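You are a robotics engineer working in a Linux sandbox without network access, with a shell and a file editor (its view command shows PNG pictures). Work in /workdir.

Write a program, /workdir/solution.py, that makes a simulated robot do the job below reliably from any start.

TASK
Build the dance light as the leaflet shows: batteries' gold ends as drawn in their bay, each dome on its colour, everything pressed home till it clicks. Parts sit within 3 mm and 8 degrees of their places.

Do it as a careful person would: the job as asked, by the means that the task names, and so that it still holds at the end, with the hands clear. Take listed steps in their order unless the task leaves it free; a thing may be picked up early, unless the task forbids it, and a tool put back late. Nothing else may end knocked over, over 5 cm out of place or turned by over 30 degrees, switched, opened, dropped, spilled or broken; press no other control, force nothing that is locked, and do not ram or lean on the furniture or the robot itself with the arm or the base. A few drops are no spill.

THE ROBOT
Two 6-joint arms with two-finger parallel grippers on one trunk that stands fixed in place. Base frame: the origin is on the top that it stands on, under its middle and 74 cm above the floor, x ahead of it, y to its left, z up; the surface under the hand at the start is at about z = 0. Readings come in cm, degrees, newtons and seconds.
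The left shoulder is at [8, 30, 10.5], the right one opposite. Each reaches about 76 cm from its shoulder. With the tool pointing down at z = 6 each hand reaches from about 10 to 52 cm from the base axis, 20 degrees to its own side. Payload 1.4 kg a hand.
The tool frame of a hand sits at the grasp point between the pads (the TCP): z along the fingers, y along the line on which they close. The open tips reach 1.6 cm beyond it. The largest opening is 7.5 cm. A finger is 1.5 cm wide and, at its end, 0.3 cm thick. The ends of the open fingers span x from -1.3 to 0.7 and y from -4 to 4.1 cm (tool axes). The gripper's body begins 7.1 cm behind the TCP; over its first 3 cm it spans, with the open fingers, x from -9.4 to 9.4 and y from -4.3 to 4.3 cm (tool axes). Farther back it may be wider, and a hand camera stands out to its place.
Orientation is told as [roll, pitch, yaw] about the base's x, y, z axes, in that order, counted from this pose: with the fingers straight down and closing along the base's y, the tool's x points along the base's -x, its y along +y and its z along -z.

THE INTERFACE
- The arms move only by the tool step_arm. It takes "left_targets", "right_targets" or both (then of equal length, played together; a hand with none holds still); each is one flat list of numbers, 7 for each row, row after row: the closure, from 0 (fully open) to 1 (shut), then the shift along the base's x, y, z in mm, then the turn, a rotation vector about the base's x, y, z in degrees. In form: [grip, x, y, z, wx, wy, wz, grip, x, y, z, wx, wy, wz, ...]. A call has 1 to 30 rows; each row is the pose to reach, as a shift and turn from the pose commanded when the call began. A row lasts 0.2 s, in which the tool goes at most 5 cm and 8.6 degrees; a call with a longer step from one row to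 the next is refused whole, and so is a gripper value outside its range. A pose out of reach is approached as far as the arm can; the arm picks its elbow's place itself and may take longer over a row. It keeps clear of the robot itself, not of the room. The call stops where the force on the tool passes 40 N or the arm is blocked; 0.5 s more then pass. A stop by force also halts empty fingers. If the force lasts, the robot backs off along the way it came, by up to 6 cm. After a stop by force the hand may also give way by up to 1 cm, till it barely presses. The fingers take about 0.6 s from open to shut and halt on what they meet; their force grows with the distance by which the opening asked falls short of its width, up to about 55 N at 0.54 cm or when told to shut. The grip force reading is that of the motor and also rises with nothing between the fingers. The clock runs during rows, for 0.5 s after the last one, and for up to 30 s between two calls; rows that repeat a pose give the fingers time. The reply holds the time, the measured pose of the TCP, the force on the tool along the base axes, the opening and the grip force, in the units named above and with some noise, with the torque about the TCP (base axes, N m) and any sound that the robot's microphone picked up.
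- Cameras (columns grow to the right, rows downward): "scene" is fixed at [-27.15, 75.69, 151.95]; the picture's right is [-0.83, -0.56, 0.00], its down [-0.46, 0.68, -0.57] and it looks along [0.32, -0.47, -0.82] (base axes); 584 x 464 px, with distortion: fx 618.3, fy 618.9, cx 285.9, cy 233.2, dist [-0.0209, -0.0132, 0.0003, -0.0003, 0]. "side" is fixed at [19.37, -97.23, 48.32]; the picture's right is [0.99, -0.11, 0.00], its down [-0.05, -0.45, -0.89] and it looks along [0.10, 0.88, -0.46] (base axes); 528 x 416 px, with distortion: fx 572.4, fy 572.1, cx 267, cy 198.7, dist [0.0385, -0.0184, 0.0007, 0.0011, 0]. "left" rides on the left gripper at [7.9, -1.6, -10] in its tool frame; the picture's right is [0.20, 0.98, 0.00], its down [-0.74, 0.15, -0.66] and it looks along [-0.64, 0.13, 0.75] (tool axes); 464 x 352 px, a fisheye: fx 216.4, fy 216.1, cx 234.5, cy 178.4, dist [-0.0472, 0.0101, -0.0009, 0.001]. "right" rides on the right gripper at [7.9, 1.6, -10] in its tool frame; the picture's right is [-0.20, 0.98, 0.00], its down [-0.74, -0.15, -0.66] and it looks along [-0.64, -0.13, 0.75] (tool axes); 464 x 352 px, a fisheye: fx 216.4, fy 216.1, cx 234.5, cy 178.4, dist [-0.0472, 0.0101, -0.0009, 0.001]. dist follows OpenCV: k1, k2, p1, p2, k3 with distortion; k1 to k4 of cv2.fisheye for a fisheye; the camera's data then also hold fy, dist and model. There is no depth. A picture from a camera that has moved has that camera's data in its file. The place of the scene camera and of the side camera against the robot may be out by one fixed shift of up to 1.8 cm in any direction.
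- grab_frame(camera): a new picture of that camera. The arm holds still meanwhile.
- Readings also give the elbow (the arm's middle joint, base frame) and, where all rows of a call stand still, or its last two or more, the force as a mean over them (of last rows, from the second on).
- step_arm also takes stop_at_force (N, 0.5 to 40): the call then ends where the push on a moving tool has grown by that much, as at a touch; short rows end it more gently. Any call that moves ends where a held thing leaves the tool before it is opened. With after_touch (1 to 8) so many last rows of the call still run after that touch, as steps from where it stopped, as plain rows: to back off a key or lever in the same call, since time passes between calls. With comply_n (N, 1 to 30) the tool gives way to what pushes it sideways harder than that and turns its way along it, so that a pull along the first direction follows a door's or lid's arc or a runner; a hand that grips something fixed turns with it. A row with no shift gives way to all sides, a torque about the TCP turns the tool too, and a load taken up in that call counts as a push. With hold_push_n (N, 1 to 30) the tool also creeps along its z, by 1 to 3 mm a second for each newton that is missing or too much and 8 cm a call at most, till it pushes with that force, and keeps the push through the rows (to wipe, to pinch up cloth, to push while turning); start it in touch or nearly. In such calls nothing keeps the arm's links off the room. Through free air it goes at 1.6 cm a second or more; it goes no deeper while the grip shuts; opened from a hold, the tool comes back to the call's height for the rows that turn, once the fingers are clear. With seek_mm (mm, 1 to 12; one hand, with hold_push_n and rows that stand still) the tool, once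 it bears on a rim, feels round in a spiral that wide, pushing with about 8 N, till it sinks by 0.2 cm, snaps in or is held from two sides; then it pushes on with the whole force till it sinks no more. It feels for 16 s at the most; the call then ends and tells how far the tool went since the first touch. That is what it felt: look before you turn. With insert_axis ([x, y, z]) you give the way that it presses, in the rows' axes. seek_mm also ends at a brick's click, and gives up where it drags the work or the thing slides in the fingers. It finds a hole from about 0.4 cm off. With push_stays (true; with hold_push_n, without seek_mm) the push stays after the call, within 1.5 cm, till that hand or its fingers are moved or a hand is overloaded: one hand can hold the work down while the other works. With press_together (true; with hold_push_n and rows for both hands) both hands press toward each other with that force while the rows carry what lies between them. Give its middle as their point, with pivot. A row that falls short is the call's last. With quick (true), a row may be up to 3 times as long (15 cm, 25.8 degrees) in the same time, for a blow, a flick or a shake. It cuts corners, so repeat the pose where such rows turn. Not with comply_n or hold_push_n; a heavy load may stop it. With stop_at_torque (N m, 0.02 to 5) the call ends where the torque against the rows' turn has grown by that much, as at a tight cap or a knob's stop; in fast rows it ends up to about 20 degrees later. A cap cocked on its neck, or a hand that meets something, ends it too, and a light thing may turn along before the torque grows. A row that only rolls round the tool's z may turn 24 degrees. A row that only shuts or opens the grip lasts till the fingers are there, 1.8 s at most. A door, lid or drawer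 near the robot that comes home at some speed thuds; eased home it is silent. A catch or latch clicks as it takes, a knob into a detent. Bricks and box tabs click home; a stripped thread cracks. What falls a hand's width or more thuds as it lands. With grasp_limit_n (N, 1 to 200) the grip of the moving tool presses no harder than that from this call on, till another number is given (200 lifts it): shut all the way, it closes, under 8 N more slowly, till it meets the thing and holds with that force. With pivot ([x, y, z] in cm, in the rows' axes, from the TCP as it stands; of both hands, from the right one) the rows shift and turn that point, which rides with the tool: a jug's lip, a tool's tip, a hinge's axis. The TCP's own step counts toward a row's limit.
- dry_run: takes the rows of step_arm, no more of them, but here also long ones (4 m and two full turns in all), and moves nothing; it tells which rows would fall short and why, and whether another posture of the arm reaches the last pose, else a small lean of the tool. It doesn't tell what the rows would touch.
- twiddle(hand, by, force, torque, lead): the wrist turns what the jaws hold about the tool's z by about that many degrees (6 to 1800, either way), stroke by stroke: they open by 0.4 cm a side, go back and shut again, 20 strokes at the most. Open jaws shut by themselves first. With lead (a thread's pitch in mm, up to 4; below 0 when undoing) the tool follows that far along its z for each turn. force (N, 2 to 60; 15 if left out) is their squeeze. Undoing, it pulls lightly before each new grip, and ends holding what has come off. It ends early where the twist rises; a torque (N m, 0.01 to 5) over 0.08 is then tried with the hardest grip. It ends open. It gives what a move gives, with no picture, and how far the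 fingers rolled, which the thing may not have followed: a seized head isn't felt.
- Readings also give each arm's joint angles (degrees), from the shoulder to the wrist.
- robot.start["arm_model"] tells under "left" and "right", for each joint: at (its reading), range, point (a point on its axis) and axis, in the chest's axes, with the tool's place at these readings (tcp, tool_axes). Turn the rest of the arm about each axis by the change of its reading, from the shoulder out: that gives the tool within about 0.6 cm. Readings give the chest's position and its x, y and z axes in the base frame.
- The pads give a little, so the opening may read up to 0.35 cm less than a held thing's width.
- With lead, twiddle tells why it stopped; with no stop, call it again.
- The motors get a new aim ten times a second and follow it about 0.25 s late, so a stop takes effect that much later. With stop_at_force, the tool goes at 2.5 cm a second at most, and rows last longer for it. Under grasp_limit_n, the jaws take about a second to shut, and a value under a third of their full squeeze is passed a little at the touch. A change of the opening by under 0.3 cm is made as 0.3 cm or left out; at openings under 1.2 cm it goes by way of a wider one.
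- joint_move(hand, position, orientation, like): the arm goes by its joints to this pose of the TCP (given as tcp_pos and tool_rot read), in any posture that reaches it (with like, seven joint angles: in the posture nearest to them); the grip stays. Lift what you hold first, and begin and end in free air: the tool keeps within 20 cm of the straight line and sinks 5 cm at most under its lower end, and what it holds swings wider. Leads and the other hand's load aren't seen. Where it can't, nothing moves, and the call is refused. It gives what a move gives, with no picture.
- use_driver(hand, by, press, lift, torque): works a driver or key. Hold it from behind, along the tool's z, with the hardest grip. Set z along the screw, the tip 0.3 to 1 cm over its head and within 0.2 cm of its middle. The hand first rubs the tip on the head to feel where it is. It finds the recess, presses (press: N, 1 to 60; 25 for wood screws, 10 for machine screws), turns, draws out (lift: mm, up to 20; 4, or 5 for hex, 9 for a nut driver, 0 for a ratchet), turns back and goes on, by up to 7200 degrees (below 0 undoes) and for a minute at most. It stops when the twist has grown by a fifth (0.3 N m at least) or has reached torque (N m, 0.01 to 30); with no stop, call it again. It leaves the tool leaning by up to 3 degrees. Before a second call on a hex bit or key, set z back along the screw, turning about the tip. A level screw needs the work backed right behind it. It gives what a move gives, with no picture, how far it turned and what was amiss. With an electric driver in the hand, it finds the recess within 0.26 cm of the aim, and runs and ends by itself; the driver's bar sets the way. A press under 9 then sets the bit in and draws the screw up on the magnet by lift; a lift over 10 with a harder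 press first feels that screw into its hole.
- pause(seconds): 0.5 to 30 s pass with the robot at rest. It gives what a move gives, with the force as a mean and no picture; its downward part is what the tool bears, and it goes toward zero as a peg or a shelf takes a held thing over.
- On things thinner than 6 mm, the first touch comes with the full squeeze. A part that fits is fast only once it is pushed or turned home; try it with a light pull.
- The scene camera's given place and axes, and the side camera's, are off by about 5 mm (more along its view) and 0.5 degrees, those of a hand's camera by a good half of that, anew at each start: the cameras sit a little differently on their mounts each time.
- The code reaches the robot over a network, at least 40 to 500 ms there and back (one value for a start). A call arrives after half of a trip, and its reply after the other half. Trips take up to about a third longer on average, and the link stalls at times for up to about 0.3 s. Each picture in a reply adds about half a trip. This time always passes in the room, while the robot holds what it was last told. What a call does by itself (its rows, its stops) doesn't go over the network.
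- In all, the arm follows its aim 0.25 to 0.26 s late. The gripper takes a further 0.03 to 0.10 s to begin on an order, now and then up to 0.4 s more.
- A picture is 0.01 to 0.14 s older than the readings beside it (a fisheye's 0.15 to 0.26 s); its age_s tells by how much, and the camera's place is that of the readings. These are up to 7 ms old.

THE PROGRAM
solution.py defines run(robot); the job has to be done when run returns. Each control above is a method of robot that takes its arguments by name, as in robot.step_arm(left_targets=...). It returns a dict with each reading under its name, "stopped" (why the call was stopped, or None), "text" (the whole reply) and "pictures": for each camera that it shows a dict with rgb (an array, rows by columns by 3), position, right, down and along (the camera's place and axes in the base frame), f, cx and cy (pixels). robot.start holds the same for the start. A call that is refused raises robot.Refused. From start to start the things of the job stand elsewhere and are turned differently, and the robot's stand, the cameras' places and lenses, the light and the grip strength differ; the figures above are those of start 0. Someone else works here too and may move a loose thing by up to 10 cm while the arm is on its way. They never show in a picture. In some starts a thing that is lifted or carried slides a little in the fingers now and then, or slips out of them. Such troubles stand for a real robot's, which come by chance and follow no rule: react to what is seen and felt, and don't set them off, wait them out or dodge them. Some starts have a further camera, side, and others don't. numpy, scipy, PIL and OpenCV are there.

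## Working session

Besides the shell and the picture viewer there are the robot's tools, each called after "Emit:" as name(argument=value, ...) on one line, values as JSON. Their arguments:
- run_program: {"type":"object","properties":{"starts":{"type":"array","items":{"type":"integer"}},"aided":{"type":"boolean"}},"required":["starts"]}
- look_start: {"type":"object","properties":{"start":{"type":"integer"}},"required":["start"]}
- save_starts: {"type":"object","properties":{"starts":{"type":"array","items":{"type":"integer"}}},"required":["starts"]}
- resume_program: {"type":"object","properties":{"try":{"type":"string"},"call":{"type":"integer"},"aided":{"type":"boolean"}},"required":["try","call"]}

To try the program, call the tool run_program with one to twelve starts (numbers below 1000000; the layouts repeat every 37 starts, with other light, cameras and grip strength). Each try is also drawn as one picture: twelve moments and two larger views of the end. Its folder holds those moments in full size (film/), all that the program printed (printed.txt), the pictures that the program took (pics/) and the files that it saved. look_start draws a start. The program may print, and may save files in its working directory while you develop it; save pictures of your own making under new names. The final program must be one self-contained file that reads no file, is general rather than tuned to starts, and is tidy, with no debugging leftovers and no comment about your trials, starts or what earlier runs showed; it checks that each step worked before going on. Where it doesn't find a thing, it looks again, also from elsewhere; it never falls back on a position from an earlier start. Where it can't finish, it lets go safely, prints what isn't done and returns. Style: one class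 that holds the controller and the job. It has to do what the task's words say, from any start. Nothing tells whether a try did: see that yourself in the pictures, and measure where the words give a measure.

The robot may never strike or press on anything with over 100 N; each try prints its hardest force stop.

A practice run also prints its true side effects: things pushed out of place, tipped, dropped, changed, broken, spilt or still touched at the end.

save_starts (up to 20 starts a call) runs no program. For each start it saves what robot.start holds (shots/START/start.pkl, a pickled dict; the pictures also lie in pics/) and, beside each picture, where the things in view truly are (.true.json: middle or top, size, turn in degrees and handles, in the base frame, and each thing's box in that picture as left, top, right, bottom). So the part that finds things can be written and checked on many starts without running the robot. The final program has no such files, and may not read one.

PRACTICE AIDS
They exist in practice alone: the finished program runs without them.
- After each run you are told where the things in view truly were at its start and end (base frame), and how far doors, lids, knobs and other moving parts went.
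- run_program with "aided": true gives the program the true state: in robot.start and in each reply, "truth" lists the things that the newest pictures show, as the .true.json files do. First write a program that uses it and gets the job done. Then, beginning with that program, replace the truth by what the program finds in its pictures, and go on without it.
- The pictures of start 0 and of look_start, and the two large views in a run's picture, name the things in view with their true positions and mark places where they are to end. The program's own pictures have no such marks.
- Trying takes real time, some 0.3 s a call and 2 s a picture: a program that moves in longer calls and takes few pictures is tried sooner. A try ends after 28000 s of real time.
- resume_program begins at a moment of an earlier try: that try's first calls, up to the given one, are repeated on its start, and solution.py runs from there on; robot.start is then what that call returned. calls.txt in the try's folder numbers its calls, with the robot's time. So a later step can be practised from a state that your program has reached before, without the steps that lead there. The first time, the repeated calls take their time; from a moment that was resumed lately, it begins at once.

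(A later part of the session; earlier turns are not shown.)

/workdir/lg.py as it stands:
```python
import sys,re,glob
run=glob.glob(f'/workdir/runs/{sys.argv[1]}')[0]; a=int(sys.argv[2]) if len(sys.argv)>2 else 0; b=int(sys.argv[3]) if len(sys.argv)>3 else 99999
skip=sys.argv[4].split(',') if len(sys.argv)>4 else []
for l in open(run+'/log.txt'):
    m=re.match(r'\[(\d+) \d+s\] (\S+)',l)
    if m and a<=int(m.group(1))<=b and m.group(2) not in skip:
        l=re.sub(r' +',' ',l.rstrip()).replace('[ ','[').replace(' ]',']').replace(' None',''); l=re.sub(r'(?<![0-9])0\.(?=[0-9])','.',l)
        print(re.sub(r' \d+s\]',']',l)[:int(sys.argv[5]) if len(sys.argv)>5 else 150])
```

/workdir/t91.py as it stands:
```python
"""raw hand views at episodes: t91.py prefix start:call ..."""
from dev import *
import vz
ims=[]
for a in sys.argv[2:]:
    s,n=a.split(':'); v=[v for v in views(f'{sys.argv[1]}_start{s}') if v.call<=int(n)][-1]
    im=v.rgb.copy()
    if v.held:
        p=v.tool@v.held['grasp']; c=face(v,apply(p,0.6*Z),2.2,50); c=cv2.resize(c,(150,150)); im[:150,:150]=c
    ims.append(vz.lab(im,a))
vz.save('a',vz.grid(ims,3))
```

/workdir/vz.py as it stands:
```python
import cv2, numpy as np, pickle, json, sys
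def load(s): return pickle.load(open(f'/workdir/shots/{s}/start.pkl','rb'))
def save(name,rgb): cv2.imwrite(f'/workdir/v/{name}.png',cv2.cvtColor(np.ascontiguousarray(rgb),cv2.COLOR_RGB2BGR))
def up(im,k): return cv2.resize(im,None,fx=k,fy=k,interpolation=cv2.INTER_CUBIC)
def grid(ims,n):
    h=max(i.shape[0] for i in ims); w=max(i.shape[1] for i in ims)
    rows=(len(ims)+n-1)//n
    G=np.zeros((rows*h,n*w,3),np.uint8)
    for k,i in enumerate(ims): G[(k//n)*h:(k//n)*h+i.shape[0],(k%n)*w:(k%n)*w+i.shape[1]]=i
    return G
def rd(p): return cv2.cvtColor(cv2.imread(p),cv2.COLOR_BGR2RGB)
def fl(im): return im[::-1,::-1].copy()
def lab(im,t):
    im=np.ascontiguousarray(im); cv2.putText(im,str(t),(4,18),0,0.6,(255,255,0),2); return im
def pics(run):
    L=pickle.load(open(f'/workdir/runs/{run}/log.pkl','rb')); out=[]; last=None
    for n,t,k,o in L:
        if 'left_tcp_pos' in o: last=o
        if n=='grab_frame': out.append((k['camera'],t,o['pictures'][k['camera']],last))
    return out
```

Emit:
run_program(starts=[61,62,63,64,65,66,67,68,69,70,71,72])

```text
start 61: the program ran to its end; ended at 2178 s after 970 calls; force stops 0; side effects: none; picture: runs/037_start61/film.png
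truly, at the start (base frame, cm): dance light base middle [27.4, 16.6, 2.6], turned 16.0 degrees; battery middle [25.5, 38.2, 2.1], turned -90.0 degrees; battery middle [25.5, 32.6, 2.1], turned -90.0 degrees; battery cover middle [28.2, 47.5, 1.7], turned 47.0 degrees; led bulb middle [49.9, 37.6, 1.5], turned -156.0 degrees; led bulb middle [30.4, 38.6, 1.5], turned -145.0 degrees; led bulb middle [44.3, 49.3, 1.5], turned 114.0 degrees; led bulb middle [37.3, 50.3, 1.5], turned 111.0 degrees; led bulb middle [41.3, 33.8, 1.5], turned 0.0 degrees; led bulb middle [30.3, 31.8, 1.5], turned 141.0 degrees; red dome middle [27.9, -27.8, 1.4], turned -150.0 degrees; orange dome middle [25.3, -12.0, 2.2], turned 100.0 degrees; yellow dome middle [38.3, -4.9, 2.2], turned -70.0 degrees; green dome middle [18.8, -15.4, 1.4], turned 13.0 degrees; blue dome middle [31.4, -6.1, 2.2], turned -136.0 degrees; purple dome middle [15.3, -3.7, 1.4], turned -163.0 degrees
truly, at the end (base frame, cm): dance light base middle [27.4, 16.6, 2.6], turned 16.0 degrees; battery middle [20.3, 11.9, 2.1], turned 16.0 degrees; battery middle [18.9, 16.8, 2.1], turned 16.0 degrees; battery cover middle [19.6, 14.4, 4.5], turned 16.0 degrees; led bulb middle [25.1, 16.0, 5.3], turned 95.0 degrees; led bulb middle [31.3, 22.4, 5.3], turned 76.0 degrees; led bulb middle [26.3, 21.0, 5.3], turned 107.0 degrees; led bulb middle [35.1, 18.8, 5.3], turned 74.0 degrees; led bulb middle [28.8, 12.4, 5.3], turned 179.0 degrees; led bulb middle [33.8, 13.8, 5.3], turned -51.0 degrees; red dome middle [35.1, 18.8, 5.8], turned -53.0 degrees; orange dome middle [31.3, 22.4, 5.8], turned 76.0 degrees; yellow dome middle [26.3, 21.0, 5.8], turned 69.0 degrees; green dome middle [25.1, 16.0, 5.8], turned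 42.0 degrees; blue dome middle [28.8, 12.4, 5.8], turned -47.0 degrees; purple dome middle [33.8, 13.8, 5.8], turned 80.0 degrees
[385] Setback: the fingers missed the bulb
[970] The dance light is built.

start 62: the program ran to its end; ended at 2060 s after 1024 calls; force stops 0; side effects: none; picture: runs/037_start62/film.png
truly, at the start (base frame, cm): dance light base middle [28.7, -7.6, 2.6], turned 78.0 degrees; battery middle [25.5, 18.2, 2.1], turned -90.0 degrees; battery middle [25.5, 12.6, 2.1], turned -90.0 degrees; battery cover middle [28.0, 26.0, 1.7], turned -90.0 degrees; led bulb middle [51.3, 20.2, 0.7], turned 19.0 degrees; led bulb middle [51.6, 12.7, 0.7], turned -27.0 degrees; led bulb middle [37.5, 10.7, 1.5], turned -171.0 degrees; led bulb middle [32.4, 12.6, 1.5], turned 82.0 degrees; led bulb middle [45.8, 29.0, 1.5], turned -83.0 degrees; led bulb middle [42.7, 24.0, 1.5], turned 64.0 degrees; red dome middle [33.0, -46.9, 1.4], turned -38.0 degrees; orange dome middle [25.2, -33.1, 2.2], turned -155.0 degrees; yellow dome middle [31.6, -34.0, 2.2], turned 159.0 degrees; green dome middle [11.8, -44.8, 1.4], turned -152.0 degrees; blue dome middle [39.3, -41.9, 2.2], turned 82.0 degrees; purple dome middle [17.2, -29.5, 1.4], turned 46.0 degrees
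truly, at the end (base frame, cm): dance light base middle [28.7, -7.6, 2.6], turned 78.0 degrees; battery middle [29.5, -16.1, 2.1], turned 78.0 degrees; battery cover middle [27.0, -15.6, 4.5], turned -102.0 degrees; led bulb middle [28.2, -10.0, 5.3], turned 123.0 degrees; led bulb middle [33.1, -8.4, 5.3], turned 62.0 degrees; led bulb middle [34.2, -3.3, 5.3], turned -37.0 degrees; led bulb middle [30.4, 0.2, 5.3], turned 62.0 degrees; led bulb middle [24.3, -6.5, 5.3], turned 120.0 degrees; red dome middle [30.4, 0.2, 5.8], turned 60.0 degrees; orange dome middle [25.4, -1.4, 5.8], turned -171.0 degrees; yellow dome middle [24.3, -6.5, 5.8], turned -161.0 degrees; green dome middle [28.2, -10.0, 5.8], turned -77.0 degrees; blue dome middle [33.1, -8.4, 5.8], turned -33.0 degrees; purple dome middle [34.2, -3.3, 5.8], turned -138.0 degrees; speed wheel middle [36.3, 1.3, 4.9], turned -104.0 degrees; ball spindle middle [29.3, -4.9, 7.9], turned 161.0 degrees
[667] Setback: row 14 steps farther than a row can; nothing moved
[1023] The dance light is built.

start 63: the program ran to its end; ended at 3581 s after 1500 calls; force stops 0; side effects: none; picture: runs/037_start63/film.png
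truly, at the start (base frame, cm): dance light base middle [19.9, 9.3, 2.6], turned -177.0 degrees; battery middle [20.5, 33.2, 2.1], turned -90.0 degrees; battery middle [20.5, 27.6, 2.1], turned -90.0 degrees; battery cover middle [22.1, 46.5, 1.5], turned -92.0 degrees; led bulb middle [26.1, 28.2, 1.5], turned 111.0 degrees; led bulb middle [46.0, 43.3, 0.8], turned -59.0 degrees; led bulb middle [39.1, 23.0, 0.7], turned -130.0 degrees; led bulb middle [36.5, 40.7, 1.5], turned -134.0 degrees; led bulb middle [30.1, 40.3, 1.5], turned -139.0 degrees; led bulb middle [30.5, 26.5, 1.5], turned -114.0 degrees; red dome middle [33.1, -28.8, 2.2], turned -123.0 degrees; orange dome middle [14.2, -12.6, 1.4], turned 5.0 degrees; yellow dome middle [27.9, -12.3, 2.2], turned 93.0 degrees; green dome middle [19.1, -12.3, 2.2], turned -29.0 degrees; blue dome middle [39.4, -22.8, 2.2], turned -150.0 degrees; purple dome middle [13.4, -25.4, 1.4], turned 105.0 degrees
truly, at the end (base frame, cm): dance light base middle [19.9, 9.3, 2.6], turned -177.0 degrees; battery middle [27.8, 12.2, 2.1], turned -177.0 degrees; battery middle [28.1, 7.2, 2.1], turned -177.0 degrees; battery cover middle [28.0, 9.7, 4.5], turned 2.0 degrees; led bulb middle [19.9, 4.8, 5.3], turned -48.0 degrees; led bulb middle [19.5, 13.8, 5.3], turned -112.0 degrees; led bulb middle [26.9, -19.2, 1.5], turned 30.0 degrees; led bulb middle [14.3, 13.5, 5.3], turned 71.0 degrees; led bulb middle [14.7, 4.6, 5.3], turned -45.0 degrees; led bulb middle [22.3, 9.4, 5.3], turned 70.0 degrees; red dome middle [33.1, -28.8, 2.2], turned -123.0 degrees; orange dome middle [14.2, -12.6, 1.4], turned 5.0 degrees; yellow dome middle [27.8, -12.4, 2.2], turned 93.0 degrees; green dome middle [19.1, -12.3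, 2.2], turned -29.0 degrees; blue dome middle [39.4, -22.8, 2.2], turned -150.0 degrees; purple dome middle [13.4, -25.4, 1.4], turned 105.0 degrees
[97] Setback: the fingers missed the battery
[124] Setback: the fingers missed the battery
[148] Setback: the fingers missed the battery
[249] Setback: the fingers missed the battery
[1500] Not done: bulb, red dome, orange dome, yellow dome, green dome, blue dome, purple dome, knob, spindle, ball

start 64: the program ran to its end; ended at 2297 s after 1209 calls; force stops 0; side effects: none; picture: runs/037_start64/film.png
truly, at the start (base frame, cm): dance light base middle [20.5, 9.2, 2.6], turned 168.0 degrees; battery middle [20.5, 33.2, 2.1], turned -90.0 degrees; battery middle [22.0, 48.9, 1.3], turned -18.0 degrees; battery cover middle [23.0, 41.0, 1.7], turned -90.0 degrees; led bulb middle [18.4, 23.5, 0.9], turned -47.0 degrees; led bulb middle [37.3, 40.2, 1.5], turned 131.0 degrees; led bulb middle [33.5, 47.6, 0.7], turned 105.0 degrees; led bulb middle [26.8, 31.9, 1.5], turned 82.0 degrees; led bulb middle [28.9, 28.6, 1.5], turned 105.0 degrees; led bulb middle [44.5, 35.8, 1.5], turned 110.0 degrees; red dome middle [31.1, -12.8, 2.2], turned 93.0 degrees; orange dome middle [13.0, -15.2, 1.4], turned 71.0 degrees; yellow dome middle [31.7, -28.9, 2.2], turned -131.0 degrees; green dome middle [23.2, -26.5, 2.2], turned -129.0 degrees; blue dome middle [28.9, -2.0, 1.4], turned -9.0 degrees; purple dome middle [25.1, -18.1, 2.2], turned 31.0 degrees
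truly, at the end (base frame, cm): dance light base middle [20.4, 9.3, 2.6], turned 168.0 degrees; battery middle [28.9, 10.1, 2.1], turned 168.0 degrees; battery middle [27.8, 5.1, 2.1], turned 169.0 degrees; battery cover middle [28.4, 7.6, 4.5], turned 168.0 degrees; led bulb middle [14.2, 6.0, 5.3], turned 15.0 degrees; led bulb middle [19.3, 4.9, 5.3], turned -37.0 degrees; led bulb middle [21.2, 13.7, 5.3], turned 68.0 degrees; led bulb middle [12.6, 10.9, 5.3], turned 68.0 degrees; red dome middle [12.6, 10.9, 5.8], turned -33.0 degrees; orange dome middle [14.2, 6.0, 5.8], turned -25.0 degrees; yellow dome middle [19.3, 4.9, 5.8], turned 32.0 degrees; green dome middle [22.8, 8.8, 5.8], turned 141.0 degrees; blue dome middle [21.2, 13.7, 5.8], turned -105.0 degrees; purple dome middle [16.1, 14.8, 5.8], turned 49.0 degrees; speed wheel middle [11.5, 16.9, 4.9], turned -7.0 degrees; ball spindle middle [17.7, 9.8, 7.9], turned 175.0 degrees
[164] Setback: the battery is not where it was seen
[873] Setback: the dome is not where it was seen
[1209] The dance light is built.

start 65: the program ran to its end; ended at 2127 s after 938 calls; force stops 0; side effects: none; picture: runs/037_start65/film.png
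truly, at the start (base frame, cm): dance light base middle [33.8, 7.1, 2.6], turned -88.0 degrees; battery middle [20.5, 33.2, 2.1], turned -90.0 degrees; battery middle [21.1, 48.3, 1.3], turned -118.0 degrees; battery cover middle [23.0, 41.0, 1.7], turned -90.0 degrees; led bulb middle [35.2, 21.2, 0.7], turned -134.0 degrees; led bulb middle [38.2, 32.5, 1.5], turned 127.0 degrees; led bulb middle [42.0, 25.1, 1.5], turned -153.0 degrees; led bulb middle [33.7, 30.9, 1.5], turned 147.0 degrees; led bulb middle [30.8, 40.9, 1.5], turned -126.0 degrees; led bulb middle [38.3, 37.5, 1.5], turned -36.0 degrees; red dome middle [28.6, -20.4, 2.2], turned -138.0 degrees; orange dome middle [20.6, -16.2, 2.2], turned -21.0 degrees; yellow dome middle [35.0, -25.6, 2.2], turned -128.0 degrees; green dome middle [17.0, -26.3, 2.2], turned -74.0 degrees; blue dome middle [30.7, -10.2, 2.2], turned -58.0 degrees; purple dome middle [13.2, -18.7, 1.4], turned -23.0 degrees
truly, at the end (base frame, cm): dance light base middle [33.8, 7.2, 2.6], turned -88.0 degrees; battery middle [36.0, 15.3, 2.1], turned -88.0 degrees; battery cover middle [33.5, 15.2, 4.5], turned -88.0 degrees; led bulb middle [29.5, 1.6, 5.3], turned 36.0 degrees; led bulb middle [38.5, 1.9, 5.3], turned 63.0 degrees; led bulb middle [34.1, -0.8, 5.3], turned -156.0 degrees; led bulb middle [33.7, 9.6, 5.3], turned -177.0 degrees; led bulb middle [29.3, 6.8, 5.3], turned -131.0 degrees; led bulb middle [38.3, 7.1, 5.3], turned 81.0 degrees; red dome middle [34.1, -0.8, 5.8], turned 161.0 degrees; orange dome middle [38.5, 1.9, 5.8], turned -93.0 degrees; yellow dome middle [38.3, 7.1, 5.8], turned -82.0 degrees; green dome middle [33.7, 9.6, 5.8], turned -167.0 degrees; blue dome middle [29.3, 6.8,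 5.8], turned -129.0 degrees; purple dome middle [29.5, 1.6, 5.8], turned -158.0 degrees; speed wheel middle [28.6, -3.4, 4.9], turned 89.0 degrees
[938] The dance light is built.

start 66: the program ran to its end; ended at 2286 s after 1038 calls; force stops 0; side effects: none; picture: runs/037_start66/film.png
truly, at the start (base frame, cm): dance light base middle [26.8, 1.4, 2.6], turned -83.0 degrees; battery middle [25.5, 28.2, 2.1], turned -90.0 degrees; battery middle [25.5, 22.6, 2.1], turned -90.0 degrees; battery cover middle [28.0, 36.0, 1.7], turned -90.0 degrees; led bulb middle [34.4, 28.4, 1.5], turned 93.0 degrees; led bulb middle [47.9, 22.8, 1.5], turned 103.0 degrees; led bulb middle [31.6, 24.7, 1.5], turned -160.0 degrees; led bulb middle [42.2, 22.8, 1.5], turned 69.0 degrees; led bulb middle [35.3, 21.9, 1.5], turned 108.0 degrees; led bulb middle [35.5, 41.4, 0.9], turned 138.0 degrees; red dome middle [38.8, -17.8, 2.2], turned -132.0 degrees; orange dome middle [16.2, -27.1, 1.4], turned 25.0 degrees; yellow dome middle [45.4, -30.0, 2.2], turned -42.0 degrees; green dome middle [23.0, -23.9, 2.2], turned -47.0 degrees; blue dome middle [34.2, -26.7, 2.2], turned 123.0 degrees; purple dome middle [16.3, -16.8, 1.4], turned 95.0 degrees
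truly, at the end (base frame, cm): dance light base middle [26.9, 1.4, 2.6], turned -83.0 degrees; battery middle [28.4, 9.7, 2.1], turned -83.0 degrees; battery middle [23.4, 9.1, 2.1], turned -83.0 degrees; battery cover middle [25.9, 9.4, 4.5], turned -83.0 degrees; led bulb middle [31.4, 1.7, 5.3], turned 64.0 degrees; led bulb middle [22.4, 0.6, 5.3], turned -132.0 degrees; led bulb middle [23.1, -4.5, 5.3], turned -65.0 degrees; led bulb middle [27.9, -6.5, 5.3], turned -169.0 degrees; led bulb middle [32.0, -3.4, 5.3], turned -36.0 degrees; led bulb middle [26.6, 3.8, 5.3], turned 156.0 degrees; red dome middle [27.9, -6.5, 5.8], turned -34.0 degrees; orange dome middle [32.0, -3.4, 5.8], turned -63.0 degrees; yellow dome middle [31.4, 1.7, 5.8], turned 33.0 degrees; green dome middle [26.6, 3.8, 5.8], turned 77.0 degrees; blue dome middle [22.4, 0.6, 5.8], turned 133.0 degrees; purple dome middle [23.1, -4.5, 5.8], turned 32.0 degrees
[190] Setback: the bulb is no longer under the hand
[355] Setback: the bulb is no longer under the hand
[367] Setback: the bulb is no longer under the hand
[1038] The dance light is built.

start 67: the program ran to its end; ended at 2160 s after 1175 calls; force stops 0; side effects: none; picture: runs/037_start67/film.png
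truly, at the start (base frame, cm): dance light base middle [31.5, 8.1, 2.6], turned 0.0 degrees; battery middle [25.5, 38.2, 2.1], turned -90.0 degrees; battery middle [25.5, 32.6, 2.1], turned -90.0 degrees; battery cover middle [28.0, 46.0, 1.7], turned -90.0 degrees; led bulb middle [31.7, 35.2, 1.5], turned 150.0 degrees; led bulb middle [31.3, 30.0, 1.5], turned 129.0 degrees; led bulb middle [46.3, 36.6, 1.5], turned -127.0 degrees; led bulb middle [34.1, 40.9, 1.5], turned 85.0 degrees; led bulb middle [48.8, 30.7, 1.5], turned -122.0 degrees; led bulb middle [51.1, 49.7, 0.8], turned 41.0 degrees; red dome middle [47.3, -23.9, 2.2], turned 139.0 degrees; orange dome middle [30.0, -18.0, 2.2], turned 2.0 degrees; yellow dome middle [36.2, -38.3, 1.4], turned 102.0 degrees; green dome middle [18.3, -13.6, 1.4], turned -174.0 degrees; blue dome middle [35.9, -2.7, 1.9], turned 57.0 degrees; purple dome middle [17.9, -9.2, 1.4], turned -170.0 degrees
truly, at the end (base frame, cm): dance light base middle [31.5, 8.2, 2.6], turned 0.0 degrees; battery middle [23.4, 5.6, 2.1], turned 0.0 degrees; battery middle [23.4, 10.7, 2.1], turned 0.0 degrees; battery cover middle [23.4, 8.2, 4.5], turned -180.0 degrees; led bulb middle [31.7, 3.7, 5.3], turned -61.0 degrees; led bulb middle [39.5, 8.2, 5.3], turned 62.0 degrees; led bulb middle [29.1, 8.2, 5.3], turned 72.0 degrees; led bulb middle [36.9, 12.7, 5.3], turned 83.0 degrees; led bulb middle [31.7, 12.7, 5.3], turned 83.0 degrees; led bulb middle [36.9, 3.7, 5.3], turned 20.0 degrees; red dome middle [39.5, 8.2, 5.8], turned -45.0 degrees; orange dome middle [36.9, 12.7, 5.8], turned 86.0 degrees; yellow dome middle [31.7, 12.7, 5.8], turned -93.0 degrees; green dome middle [29.1, 8.2, 5.8], turned 178.0 degrees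; blue dome middle [31.7, 3.7, 5.8], turned -86.0 degrees; purple dome middle [36.9, 3.7, 5.8], turned -148.0 degrees
[304] Setback: the fingers missed the bulb
[324] Setback: the fingers missed the bulb
[950] Setback: the knob did not click home
[1175] The dance light is built.

start 68: the program ran to its end; ended at 2598 s after 1280 calls; force stops 0; side effects: none; picture: runs/037_start68/film.png
truly, at the start (base frame, cm): dance light base middle [24.2, 3.5, 2.6], turned -137.0 degrees; battery middle [25.5, 28.2, 2.1], turned -90.0 degrees; battery middle [25.5, 22.6, 2.1], turned -90.0 degrees; battery cover middle [28.0, 36.0, 1.7], turned -90.0 degrees; led bulb middle [44.3, 25.6, 1.5], turned 15.0 degrees; led bulb middle [31.7, 25.6, 1.5], turned 173.0 degrees; led bulb middle [44.2, 28.4, 1.5], turned -95.0 degrees; led bulb middle [42.1, 40.0, 1.5], turned -177.0 degrees; led bulb middle [40.4, 19.7, 1.5], turned -166.0 degrees; led bulb middle [32.2, 29.8, 1.5], turned 6.0 degrees; red dome middle [42.8, -33.2, 2.2], turned -54.0 degrees; orange dome middle [17.8, -23.7, 1.4], turned -110.0 degrees; yellow dome middle [37.8, -31.6, 2.2], turned -91.0 degrees; green dome middle [19.1, -16.6, 1.5], turned 155.0 degrees; blue dome middle [30.4, -37.1, 1.4], turned -155.0 degrees; purple dome middle [29.2, -30.5, 2.2], turned 55.0 degrees
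truly, at the end (base frame, cm): dance light base middle [24.2, 3.5, 2.6], turned -137.0 degrees; battery middle [28.4, 10.9, 2.1], turned -137.0 degrees; battery middle [31.8, 7.2, 2.1], turned -137.0 degrees; battery cover middle [30.1, 9.0, 4.5], turned -137.0 degrees; led bulb middle [17.1, 3.2, 5.3], turned -9.0 degrees; led bulb middle [27.1, 0.1, 5.3], turned -167.0 degrees; led bulb middle [25.9, 5.2, 5.3], turned -50.0 degrees; led bulb middle [23.3, -3.4, 5.3], turned -36.0 degrees; led bulb middle [21.0, 6.7, 5.3], turned 70.0 degrees; led bulb middle [18.3, -1.9, 5.3], turned -65.0 degrees; red dome middle [18.3, -1.9, 5.8], turned -88.0 degrees; orange dome middle [23.3, -3.4, 5.8], turned -54.0 degrees; yellow dome middle [27.1, 0.1, 5.8], turned -21.0 degrees; green dome middle [25.9, 5.2, 5.8], turned -63.0 degrees; blue dome middle [21.0, 6.7, 5.8], turned 153.0 degrees; purple dome middle [17.1, 3.2, 5.8], turned 134.0 degrees
[481] Setback: there is no way to take the bulb
[508] Setback: there is no way to take the bulb
[658] Setback: the bulb did not click home
[837] Setback: there is no way to take the dome
[1280] The dance light is built.

start 69: the program ran to its end; ended at 1993 s after 915 calls; force stops 0; side effects: none; picture: runs/037_start69/film.png
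truly, at the start (base frame, cm): dance light base middle [35.2, 3.7, 2.6], turned 150.0 degrees; battery middle [28.3, 26.4, 2.1], turned -42.0 degrees; battery middle [26.4, 45.2, 1.3], turned -148.0 degrees; battery cover middle [28.0, 36.0, 1.7], turned -90.0 degrees; led bulb middle [38.1, 15.3, 0.7], turned 71.0 degrees; led bulb middle [34.1, 20.6, 1.5], turned -53.0 degrees; led bulb middle [42.0, 22.1, 1.5], turned -88.0 degrees; led bulb middle [51.5, 24.8, 0.7], turned 58.0 degrees; led bulb middle [23.3, 22.2, 1.5], turned -21.0 degrees; led bulb middle [49.2, 35.6, 1.5], turned 17.0 degrees; red dome middle [33.2, -29.1, 2.2], turned -137.0 degrees; orange dome middle [15.2, -23.9, 1.4], turned 155.0 degrees; yellow dome middle [43.7, -28.7, 2.2], turned 173.0 degrees; green dome middle [30.5, -14.4, 2.2], turned -33.0 degrees; blue dome middle [39.7, -34.2, 2.2], turned -154.0 degrees; purple dome middle [28.2, -20.0, 2.2], turned 155.0 degrees
truly, at the end (base frame, cm): dance light base middle [35.2, 3.7, 2.6], turned 150.0 degrees; battery middle [41.0, -2.5, 2.1], turned 150.0 degrees; battery middle [43.5, 2.0, 2.1], turned 151.0 degrees; battery cover middle [42.3, -0.3, 4.5], turned -30.0 degrees; led bulb middle [32.8, 10.3, 5.3], turned 24.0 degrees; led bulb middle [28.3, 7.7, 5.3], turned 171.0 degrees; led bulb middle [37.3, 2.5, 5.3], turned 48.0 degrees; led bulb middle [28.3, 2.5, 5.3], turned -66.0 degrees; led bulb middle [37.3, 7.7, 5.3], turned 88.0 degrees; led bulb middle [32.8, -0.1, 5.3], turned -157.0 degrees; red dome middle [28.3, 7.7, 5.8], turned 165.0 degrees; orange dome middle [28.3, 2.5, 5.8], turned -160.0 degrees; yellow dome middle [32.8, -0.1, 5.8], turned -58.0 degrees; green dome middle [37.3, 2.5, 5.8], turned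 161.0 degrees; blue dome middle [37.3, 7.7, 5.8], turned 75.0 degrees; purple dome middle [32.8, 10.3, 5.8], turned -93.0 degrees
[915] The dance light is built.

start 70: the program ran to its end; ended at 2313 s after 1062 calls; force stops 0; side effects: none; picture: runs/037_start70/film.png
truly, at the start (base frame, cm): dance light base middle [26.8, 15.0, 2.6], turned -90.0 degrees; battery middle [25.5, 38.2, 2.1], turned -90.0 degrees; battery middle [25.5, 32.6, 2.1], turned -90.0 degrees; battery cover middle [28.0, 46.0, 1.7], turned -90.0 degrees; led bulb middle [36.2, 50.0, 1.5], turned -134.0 degrees; led bulb middle [39.9, 30.4, 1.5], turned -84.0 degrees; led bulb middle [33.5, 31.2, 1.5], turned 131.0 degrees; led bulb middle [47.4, 52.1, 0.7], turned 105.0 degrees; led bulb middle [52.2, 49.1, 0.7], turned 17.0 degrees; led bulb middle [33.1, 40.1, 1.5], turned 165.0 degrees; red dome middle [46.7, -6.1, 2.2], turned 163.0 degrees; orange dome middle [15.7, -12.3, 1.4], turned 98.0 degrees; yellow dome middle [47.6, -33.6, 1.4], turned -48.0 degrees; green dome middle [17.8, -6.2, 1.4], turned 122.0 degrees; blue dome middle [38.3, -19.0, 2.2], turned -111.0 degrees; purple dome middle [21.1, -13.4, 2.2], turned -106.0 degrees
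truly, at the end (base frame, cm): dance light base middle [26.8, 15.0, 2.6], turned -90.0 degrees; battery middle [24.3, 23.2, 2.1], turned -91.0 degrees; battery middle [29.4, 23.1, 2.1], turned -90.0 degrees; battery cover middle [26.8, 23.1, 4.5], turned -90.0 degrees; led bulb middle [31.3, 9.6, 5.3], turned 59.0 degrees; led bulb middle [31.3, 14.8, 5.3], turned -32.0 degrees; led bulb middle [22.3, 9.6, 5.3], turned 125.0 degrees; led bulb middle [22.3, 14.8, 5.3], turned -121.0 degrees; red dome middle [26.8, 7.0, 5.8], turned 160.0 degrees; orange dome middle [31.3, 9.6, 5.8], turned -59.0 degrees; yellow dome middle [31.3, 14.8, 5.8], turned 132.0 degrees; green dome middle [26.8, 17.4, 5.8], turned 58.0 degrees; blue dome middle [22.3, 14.8, 5.8], turned -153.0 degrees; purple dome middle [22.3, 9.6, 5.8], turned 159.0 degrees; speed wheel middle [21.2, 4.7, 4.9], turned -64.0 degrees; ball spindle middle [26.8, 12.2, 7.9], turned -55.0 degrees
[332] Setback: the fingers missed the bulb
[1062] The dance light is built.

start 71: the program ran to its end; ended at 1905 s after 1038 calls; force stops 0; side effects: none; picture: runs/037_start71/film.png
truly, at the start (base frame, cm): dance light base middle [23.8, 12.6, 2.6], turned -71.0 degrees; battery middle [25.5, 38.2, 2.1], turned -90.0 degrees; battery middle [25.5, 32.6, 2.1], turned -90.0 degrees; battery cover middle [28.0, 46.0, 1.7], turned -90.0 degrees; led bulb middle [43.1, 30.0, 1.5], turned -43.0 degrees; led bulb middle [30.2, 33.0, 1.5], turned 96.0 degrees; led bulb middle [38.1, 41.2, 1.5], turned 32.0 degrees; led bulb middle [42.0, 42.9, 1.5], turned -156.0 degrees; led bulb middle [48.6, 31.3, 1.5], turned 95.0 degrees; led bulb middle [48.6, 35.1, 1.5], turned 144.0 degrees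; red dome middle [44.0, -24.2, 2.2], turned -31.0 degrees; orange dome middle [17.2, -21.5, 1.4], turned -37.0 degrees; yellow dome middle [33.4, -27.9, 1.4], turned -95.0 degrees; green dome middle [9.1, -12.3, 1.4], turned -178.0 degrees; blue dome middle [34.5, -6.7, 2.2], turned -41.0 degrees; purple dome middle [25.0, -10.3, 2.2], turned 105.0 degrees
truly, at the end (base frame, cm): dance light base middle [23.9, 12.6, 2.6], turned -71.0 degrees; battery middle [18.8, 19.4, 2.1], turned -71.0 degrees; battery middle [23.6, 21.1, 2.1], turned -71.0 degrees; battery cover middle [21.2, 20.2, 4.5], turned -71.0 degrees; led bulb middle [21.4, 6.0, 5.3], turned -49.0 degrees; led bulb middle [28.2, 13.9, 5.3], turned 72.0 degrees; led bulb middle [19.7, 10.9, 5.3], turned -121.0 degrees; led bulb middle [23.1, 14.8, 5.3], turned -156.0 degrees; led bulb middle [26.5, 5.0, 5.3], turned -49.0 degrees; led bulb middle [29.9, 8.9, 5.3], turned 70.0 degrees; red dome middle [26.5, 5.0, 5.8], turned -47.0 degrees; orange dome middle [29.9, 8.9, 5.8], turned -75.0 degrees; yellow dome middle [28.2, 13.9, 5.8], turned 139.0 degrees; green dome middle [23.1, 14.8, 5.8], turned 120.0 degrees; blue dome middle [19.7, 10.9, 5.8], turned 73.0 degrees; purple dome middle [21.4, 6.0, 5.8], turned 132.0 degrees
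[516] Setback: the place of the dome is out of reach
[1038] The dance light is built.

start 72: the program ran to its end; ended at 1804 s after 969 calls; force stops 0; side effects: none; picture: runs/037_start72/film.png
truly, at the start (base frame, cm): dance light base middle [31.9, 13.4, 2.6], turned 17.0 degrees; battery middle [25.5, 38.2, 2.1], turned -90.0 degrees; battery middle [25.5, 32.6, 2.1], turned -90.0 degrees; battery cover middle [28.0, 46.0, 1.7], turned -90.0 degrees; led bulb middle [40.9, 43.0, 1.5], turned -51.0 degrees; led bulb middle [39.6, 48.6, 1.5], turned -9.0 degrees; led bulb middle [45.3, 51.9, 0.7], turned -76.0 degrees; led bulb middle [43.3, 39.5, 1.5], turned -125.0 degrees; led bulb middle [47.3, 42.0, 1.5], turned -20.0 degrees; led bulb middle [47.0, 37.0, 1.5], turned -145.0 degrees; red dome middle [31.4, -11.2, 2.2], turned 166.0 degrees; orange dome middle [21.5, -5.2, 2.2], turned -134.0 degrees; yellow dome middle [36.3, -22.3, 2.2], turned 179.0 degrees; green dome middle [21.5, -19.3, 2.2], turned -148.0 degrees; blue dome middle [35.7, -2.6, 1.9], turned 55.0 degrees; purple dome middle [27.6, -21.0, 2.2], turned -130.0 degrees
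truly, at the end (base frame, cm): dance light base middle [31.9, 13.4, 2.6], turned 17.0 degrees; battery middle [24.9, 8.6, 2.1], turned 16.0 degrees; battery middle [23.4, 13.4, 2.1], turned 17.0 degrees; battery cover middle [24.1, 11.0, 4.5], turned -163.0 degrees; led bulb middle [39.5, 15.7, 5.3], turned 103.0 degrees; led bulb middle [33.4, 9.1, 5.3], turned -72.0 degrees; led bulb middle [29.6, 12.7, 5.3], turned 94.0 degrees; led bulb middle [35.7, 19.3, 5.3], turned 92.0 degrees; red dome middle [39.5, 15.7, 5.8], turned 84.0 degrees; orange dome middle [35.7, 19.3, 5.8], turned -79.0 degrees; yellow dome middle [30.8, 17.7, 5.8], turned 45.0 degrees; green dome middle [29.6, 12.7, 5.8], turned -176.0 degrees; blue dome middle [33.4, 9.1, 5.8], turned -72.0 degrees; purple dome middle [38.4, 10.6, 5.8], turned -175.0 degrees; speed wheel middle [43.4, 11.0, 4.9], turned 119.0 degrees; ball spindle middle [34.6, 14.2, 7.9], turned -78.0 degrees
[969] The dance light is built.
```

```bash
cd /workdir; cp solution.py fallback_037.py; ls runs/037_start61 runs/037_start61/film | head -n 60 | tr '\n' ' '; for s in 61 62 63 64 65 66 67 68 69 70 71 72; do echo "== $s: $(grep -c peck runs/037_start$s/log.txt) pecks; snaps $(grep -c '\] snap' runs/037_start$s/log.txt) pops $(grep -c '\] pop' runs/037_start$s/log.txt)"; grep Setback runs/037_start$s/log.txt | sed 's/ [0-9]*s\]//; s/Setback: //' | cut -c1-70 | uniq -f1 -c | head -n 24; done
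```

```text
runs/037_start61: calls.pkl calls.txt film film.png log.txt pics printed.txt snap147.pkl snap201.pkl snap226.pkl snap254.pkl snap306.pkl snap338.pkl snap367.pkl snap389.pkl snap443.pkl snap504.pkl snap536.pkl snap564.pkl snap594.pkl snap649.pkl snap684.pkl snap742.pkl snap816.pkl snap86.pkl snap921.pkl solution.py views.pkl  runs/037_start61/film: 00_0s.png 01_57s.png 02_115s.png 03_210s.png 04_326s.png 05_506s.png 06_786s.png 07_974s.png 08_1206s.png 09_1491s.png 10_1837s.png 11_2178s.png == 61: 34 pecks; snaps 18 pops 0
      1 [385 the fingers missed the bulb
== 62: 29 pecks; snaps 18 pops 0
      1 [667 row 14 steps farther than a row can; nothing moved
== 63: 14 pecks; snaps 10 pops 2
      5 [97 the fingers missed the battery
      2 [371 the fingers missed the cover
      2 [415 the cover is not where it was seen
      2 [509 no cover is to be found
      1 [818 no clear way for the left arm
      1 [841 the bulb is not where it was seen
     11 [1071 no clear way for the left arm
      1 [1389 the left arm fell short
      2 [1433 no clear way for the left arm
== 64: 20 pecks; snaps 19 pops 1
      1 [164 the battery is not where it was seen
      1 [873 the dome is not where it was seen
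== 65: 27 pecks; snaps 18 pops 0
== 66: 26 pecks; snaps 19 pops 1
      3 [190 the bulb is no longer under the hand
== 67: 47 pecks; snaps 18 pops 0
      2 [304 the fingers missed the bulb
      1 [950 the knob did not click home
== 68: 57 pecks; snaps 19 pops 1
      2 [481 there is no way to take the bulb
      1 [658 the bulb did not click home
      4 [837 there is no way to take the dome
== 69: 20 pecks; snaps 18 pops 0
== 70: 22 pecks; snaps 19 pops 1
      1 [332 the fingers missed the bulb
== 71: 19 pecks; snaps 18 pops 0
      1 [516 the place of the dome is out of reach
== 72: 19 pecks; snaps 18 pops 0
```

View /workdir/runs/037_start61/film.png

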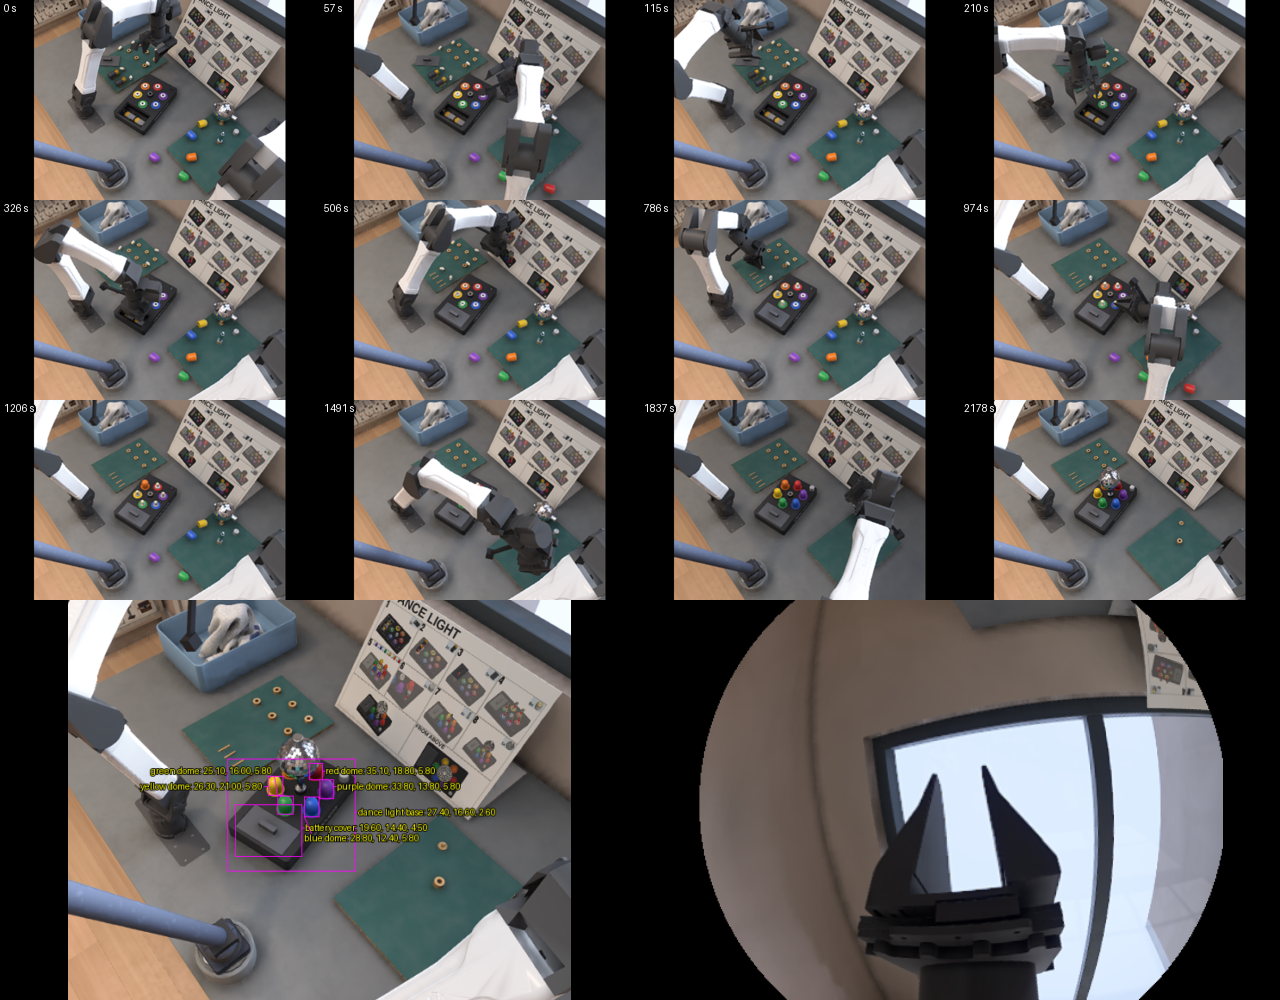

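```bash
cd /workdir && python3 lg.py 037_start63 70 700 kit,peck,press,held,hover 140 | cut -c1-140 | head -n 90
```

```text
[78] stock bulb:.41@30,27 yellow:.39@27,-12 knob:.39@42,-28 red:.38@32,-29 blue:.37@38,-23 purple:.35@12,-26 bulb:.33@35,42 green:.31@18,-13
[81] gold [.57 .57]
[81] ===== battery [-8.15 -2.53 2.1] [19.43 27.17 2.13]
[87] inspect 2 [-.01 .25 -.01] [1. 0. -0.] .6 .45
[87] plan left [38. 8. 1.3] 7.26 2.6 [-.18 -0. -.98] [-.09 .15 -.98] [40.45 46.06 64.57 73.14 95.98 -18.47]
[94] shut 2.74 [-.05 .16 .83]
[97] Setback: the fingers missed the battery
[101] ===== battery [-8.15 2.53 2.1] [19.4 27.49 2.19]
[106] inspect 2 [-.14 -.08 -.25] [1. -.01 0.] .56 .47
[109] inspect 3 [-.09 -.07 -.18] [1. -.01 -0.] .59 .51
[112] inspect 4 [-.12 -.07 -.22] [1. 0. -0.] .59 .49
[112] plan left [34. -2. 1.3] 6.85 2.6 [-.35 -0. -.94] [.17 .3 -.94] [62.77 51.74 57.79 75.71 109.54 -54.8]
[121] shut 2.74 [-.11 -.05 .82]
[124] Setback: the fingers missed the battery
[128] ===== battery [-8.15 -2.53 2.1] [19.34 27.34 2.04]
[133] inspect 2 [.01 .13 .06] [1. -.01 -0.] .43 .42
[135] inspect 3 [.04 .09 .09] [1. 0. -.01] .5 .49
[138] inspect 4 [.06 .1 .11] [1. -0. -.01] .47 .37
[138] plan left [40. 2. 1.3] 7.33 2.6 [-.35 0. -.94] [.17 .3 -.94] [53.88 50.19 60.51 71.73 110.98 -64.01]
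[145] shut 2.74 [.04 0. .83]
[148] Setback: the fingers missed the battery
[152] ===== battery [-8.15 2.53 2.1] [19.37 27.35 2.15]
[156] inspect 2 [-.13 .09 -.16] [1. -.01 -.01] .5 .44
[159] inspect 3 [-.14 .08 -.13] [1. -.01 -.01] .42 .42
[162] inspect 4 [-.14 .03 -.14] [1. -0. -0.] .45 .44
[162] plan left [36. 14. 1.3] 6.85 2.6 [-.5 0. -.86] [-.25 -.43 -.87] [9.37 28.84 101.97 55.8 64.49 67.19]
[170] shut 2.48 [.06 -.01 1.22]
[186] inspect 2 [-.02 -.02 .02] [.52 .86 -.01] .51 .36
[189] inspect 3 [.04 .02 -.02] [.51 .86 -0.] .53 .4
[191] inspect 4 [.03 .04 -.04] [.52 .86 -0.] .55 .41
[191] plan left True 9.31 2.6 [-0. -0. -1.] [-0. 0. -1.] [54.68 18.81 103.46 52.12 92.53 -31.67]
[200] shut 2.48 [.01 .01 .77]
[213] snap battery
[215] pop battery
[219] fasten battery left [-0. 0. -1.] 6.33
[227] shut 2.48 [.05 .01 .91]
[228] snap battery
[232] ===== battery [-8.15 -2.53 2.1] [19.34 32.73 1.96]
[237] inspect 2 [.11 .3 .11] [1. .01 -0.] .67 .47
[237] plan left [28. 34. 2.1] 7.35 2.6 [-.5 -.01 -.86] [-.5 -0. -.87] [-5.71 29.79 101.83 73.44 95.39 -4.46]
[246] shut 2.74 [-.09 .06 .79]
[249] Setback: the fingers missed the battery
[253] ===== battery [-8.15 -2.53 2.1] [19.48 33.2 2.16]
[258] inspect 2 [-0. .02 -.08] [1. 0. -0.] .62 .44
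[258] plan left [36. 0. 1.3] 7.35 2.6 [-.34 -0. -.94] [-.3 -.17 -.94] [34.45 47.79 65.31 70.6 74.15 63.62]
[267] shut 2.74 [-.03 .13 .92]
[270] Setback: the fingers missed the battery
[274] ===== battery [-8.15 -2.53 2.1] [19.59 33.34 2.18]
[279] inspect 2 [-.05 .19 .04] [1. .01 -0.] .56 .34
[281] inspect 3 [-.11 .18 .05] [1. .01 -0.] .49 .32
[283] inspect 4 [-.11 .17 .08] [1. .01 -0.] .55 .39
[283] plan left [38. -2. 1.3] 7.35 2.6 [-.5 -.01 -.86] [.43 .25 -.87] [63.29 41.64 80.3 53.66 122.49 -85.64]
[293] shut 2.48 [-.09 .04 .86]
[308] inspect 2 [.09 -.47 -.06] [-.86 -.51 0.] .53 .24
[310] inspect 3 [.14 -.49 -.07] [-.86 -.5 -0.] .45 .31
[312] inspect 4 [.12 -.37 -.11] [-.87 -.5 -0.] .46 .36
[312] plan left True 9.73 2.6 [0. 0. -1.] [-0. 0. -1.] [49.06 10.1 114.71 49.7 92.26 -36.82]
[319] shut 2.48 [-0. .03 .69]
[332] snap battery
[334] pop battery
[338] fasten battery left [-0. 0. -1.] 7.3
[347] shut 2.48 [.05 .11 .8]
[348] snap battery
[352] ===== cover [-8.15 0. 3.6] [20.65 46.98 -.1]
[357] inspect 2 [.52 -.16 .78] [-0. .16 .99] .72 .61
[357] plan left True 8.94 1.2 [.17 -.16 -.97] [-.01 .17 -.98] [54.67 20.62 97.41 64.93 97.69 -30.96]
[368] shut .07 [-1.16 .42 2.63]
[371] Setback: the fingers missed the cover
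[377] ===== cover [-8.15 0. 3.6] [21.18 47.29 .77]
[381] inspect 2 [1.11 .11 .35] [-0. .01 1.] .48 .48
[383] inspect 3 [1.06 -.02 -.12] [-.02 .06 1.] .42 .42
[385] inspect 4 [.75 -.01 -.81] [0. .07 1.] .5 .5
[385] plan left [38. 12. 0.] 3.58 1.2 [.17 -.07 -.98] [-.17 .04 -.98] [28.54 41.54 72.53 70.28 89.8 13.9]
[397] shut .0 [-1.88 1.18 3.02]
[400] Setback: the fingers missed the cover
[406] ===== cover [-8.15 0. 3.6] [21.92 47.31 -.04]
[411] inspect 2 [1.99 1.08 .7] [-.02 .05 1.] .49 .49
[413] inspect 3 [1.99 1.08 .74] [-.01 .06 1.] .36 .36
[415] inspect 4 [1.17 1.2 .91] [-0. .06 1.] .34 .34
[415] Setback: the cover is not where it was seen
[457] stock bulb:.49@25,28 knob:.46@42,-28 bulb:.45@30,26 red:.41@32,-29 yellow:.36@27,-12 blue:.36@38,-23 orange:.34@13,-13 purple:.32@12,-
[457] ===== cover [-8.15 0. 3.6] [22.92 48.21 -.05]
[461] inspect 2 [.54 .14 .32] [-0. .03 1.] .33 .33
[463] inspect 3 [.51 .15 .37] [-0. .02 1.] .29 .29
[467] inspect 4 [.52 .25 .77] [-0. .11 .99] .35 .25
[467] Setback: the cover is not where it was seen
[509] stock knob:.49@42,-28 red:.39@32,-29 yellow:.39@27,-13 blue:.38@38,-23 purple:.33@12,-26 green:.26@18,-13 bulb:.26@30,26 bulb:.25@30,4
[509] Setback: no cover is to be found
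[555] stock bulb:.52@29,26 knob:.42@42,-28 yellow:.39@27,-13 red:.39@32,-29 green:.33@18,-13 blue:.32@38,-23 bulb:.32@25,28 purple:.28@12,-2
[555] Setback: no cover is to be found
```

```bash
cd /workdir && export OMP_NUM_THREADS=1 OPENBLAS_NUM_THREADS=1; python3 lg.py 037_start63 0 78 x 110 | head -n 24;  python3 lg.py 037_start63 556 1160 kit,peck,press,held,hover,inspect,shut,snap,stock 140 | head -n 44; python3 t91.py 037 63:90 63:357 63:362 63:390 63:463 63:1071
```

```text
[4] kit left [-12.38 7.73 -.98 6.86 0. -175.88] [15.74 7.5 -175.04]
[6] kit left [.4 .44 -.22 1.82 .7 .62] [14.89 8.64 -177.89]
[8] kit left [-.18 -.06 .06 -.37 .3 -.03] [14.88 8.73 -177.73]
[10] kit left [-.53 -.35 -.29 -1.21 .33 .38] [15.8 8.81 -176.45]
[12] kit left [.33 -.16 .03 .38 1.42 -3.1] [15.46 8.93 -180.13]
[14] kit left [.02 -.39 -.5 -1.07 -.06 2.23] [15.11 9. -178.74]
[17] kit left [.12 .21 .12 -.63 -.58 1.03] [15. 9.08 -178.02]
[19] kit left [.4 .42 .43 .48 -1.2 -.36] [14.76 8.65 -177.8]
[23] kit right [-2.32 .01 -1.02 .67 -1.19 1.25] [15.98 8.9 -176.57]
[25] kit right [-.52 -.26 .24 .33 .18 -.43] [15.75 9.18 -176.93]
[27] kit right [.02 .33 -.03 .03 .79 -.25] [15.89 9.15 -176.62]
[29] kit right [.13 -.07 .06 .19 -.05 -.02] [15.97 9.16 -176.55]
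[31] kit right [-.01 .04 -.08 .38 -.14 -.09] [16.01 9.13 -176.43]
[33] kit right [.01 -.02 .03 -.6 -.71 -.22] [15.94 9.12 -176.53]
[35] kit right [.01 -.07 -0. -.47 -.02 .1] [15.98 9.1 -176.46]
[39] kit right [-0. .06 -.02 -.21 .49 .1] [15.99 9.11 -176.44]
[56] kit left [-.65 .27 .31 1.45 -.34 .23] [16.46 8.74 -176.6]
[75] kit right [.5 -.15 -.06 -.29 -.53 -.26] [16.14 8.67 -176.85]
[78] stock bulb:.41@30,27 yellow:.39@27,-12 knob:.39@42,-28 red:.38@32,-29 blue:.37@38,-23 purple:.35@12,-26 b
[599] ===== cover [-8.15 0. 3.6] [24.03 48.78 .02]
[603] plan left True 7.24 1.2 [.34 -.11 -.93] [-.02 .34 -.94] [56.97 29.21 89.03 73.7 102.27 -27.68]
[625] hook 0 [-.03 .1 .03 -.26 .39 -.41] [1.4 -3.6 4.3]
[630] ===== bulb [.2 -4.5 4.65] [45.54 43.32 .65]
[635] plan left [37.55 11.22 .7] .09 1.4 [-.08 .21 -.97] [.04 .08 -1.] [26.39 22.72 100.08 51.48 96.9 86.89]
[665] plan left True 4.23 1.4 [-.33 -.55 -.77] [-.38 -.66 -.64] [7.38 3.45 140.25 57.53 46.99 56.84]
[688] ===== bulb [5.4 4.5 4.65] [30.57 40.32 1.5]
[693] plan left True 3.24 1.4 [.51 -.57 -.64] [-.63 -.13 -.77] [47.59 21.17 109.28 67.9 58.39 52.93]
[718] ===== bulb [5.4 -4.5 4.65] [36.46 40.55 1.61]
[727] plan left [23.55 -20.78 1.5] .32 1.4 [.01 -.3 -.95] [-.21 -.37 -.91] [68.82 53.54 47.16 57.05 72.71 -47.5]
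[750] plan left True 1.95 1.4 [-.29 -.5 -.82] [-.41 -.71 -.57] [8.35 -3.23 151.94 55.89 42.27 55.29]
[776] ===== bulb [8. 0. 4.65] [28.84 26.62 1.53]
[781] plan left [23.55 -20.78 1.5] -7.92 2.5 [0. -.12 -.99] [.43 -.25 -.87] [76.05 47.07 60.53 44.31 113.4 42.9]
[807] plan left True -4.45 1.4 [-.37 -.67 -.64] [.52 -.38 -.77] [123.93 -21.76 150.43 44.05 133.16 -91.98]
[818] Setback: no clear way for the left arm
[833] ===== bulb [-2.4 0. 4.65] [25.97 38.94 1.5]
[841] Setback: the bulb is not where it was seen
[891] ===== bulb [-2.4 0. 4.65] [26.39 39.44 1.5]
[895] plan left True 1.74 1.4 [.01 .76 -.65] [-.2 -.61 -.77] [20.47 -9.07 142.1 40.45 51.51 94.]
[951] fasten bulb left [0. 0. -1.] 9.88
[962] ===== bulb [.2 4.5 4.65] [25. 28.43 1.56]
[968] plan left [40. 10.9 .7] -1.18 1.4 [-0. -0. -1.] [-0. 0. -1.] [37.32 33.66 84.03 56.75 91.79 -51.64]
[994] plan right True -.07 1.4 [-0. .57 -.82] [-.41 .71 -.57] [41.57 15.94 128.09 20.71 36.7 109.51]
[1019] ===== bulb [8. 0. 4.65] [37.78 23.54 .69]
[1032] plan left [39.55 5.22 .7] -9.65 1.4 [.01 -.01 -1.] [0. -0. -1.] [30.35 32.39 86.21 55.94 91.71 91.37]
[1059] plan left True -4.16 1.4 [-.4 -.65 -.65] [.52 -.38 -.77] [123.76 -21.54 150.47 43.76 133.13 -92.08]
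[1071] Setback: no clear way for the left arm
[1085] ===== bulb [8. 0. 4.65] [28.41 34.91 1.5]
[1089] plan left True -7.11 1.4 [.37 .6 -.71] [.57 -.42 -.71] [127.07 -18.58 152.16 42.08 138.22 -87.66]
[1099] Setback: no clear way for the left arm
[1111] ===== bulb [8. 0. 4.65] [40.19 16.85 .7]
[1115] plan left True -8.71 1.4 [.37 .61 -.71] [.57 -.42 -.71] [127.07 -18.58 152.16 42.08 138.22 -87.66]
[1124] Setback: no clear way for the left arm
[1137] ===== bulb [8. 0. 4.65] [24.81 39.69 1.5]
[1141] plan left True -9.49 1.4 [.67 -.36 -.64] [.52 -.38 -.77] [123.76 -21.54 150.47 43.76 133.13 -92.08]
[1151] Setback: no clear way for the left arm
```

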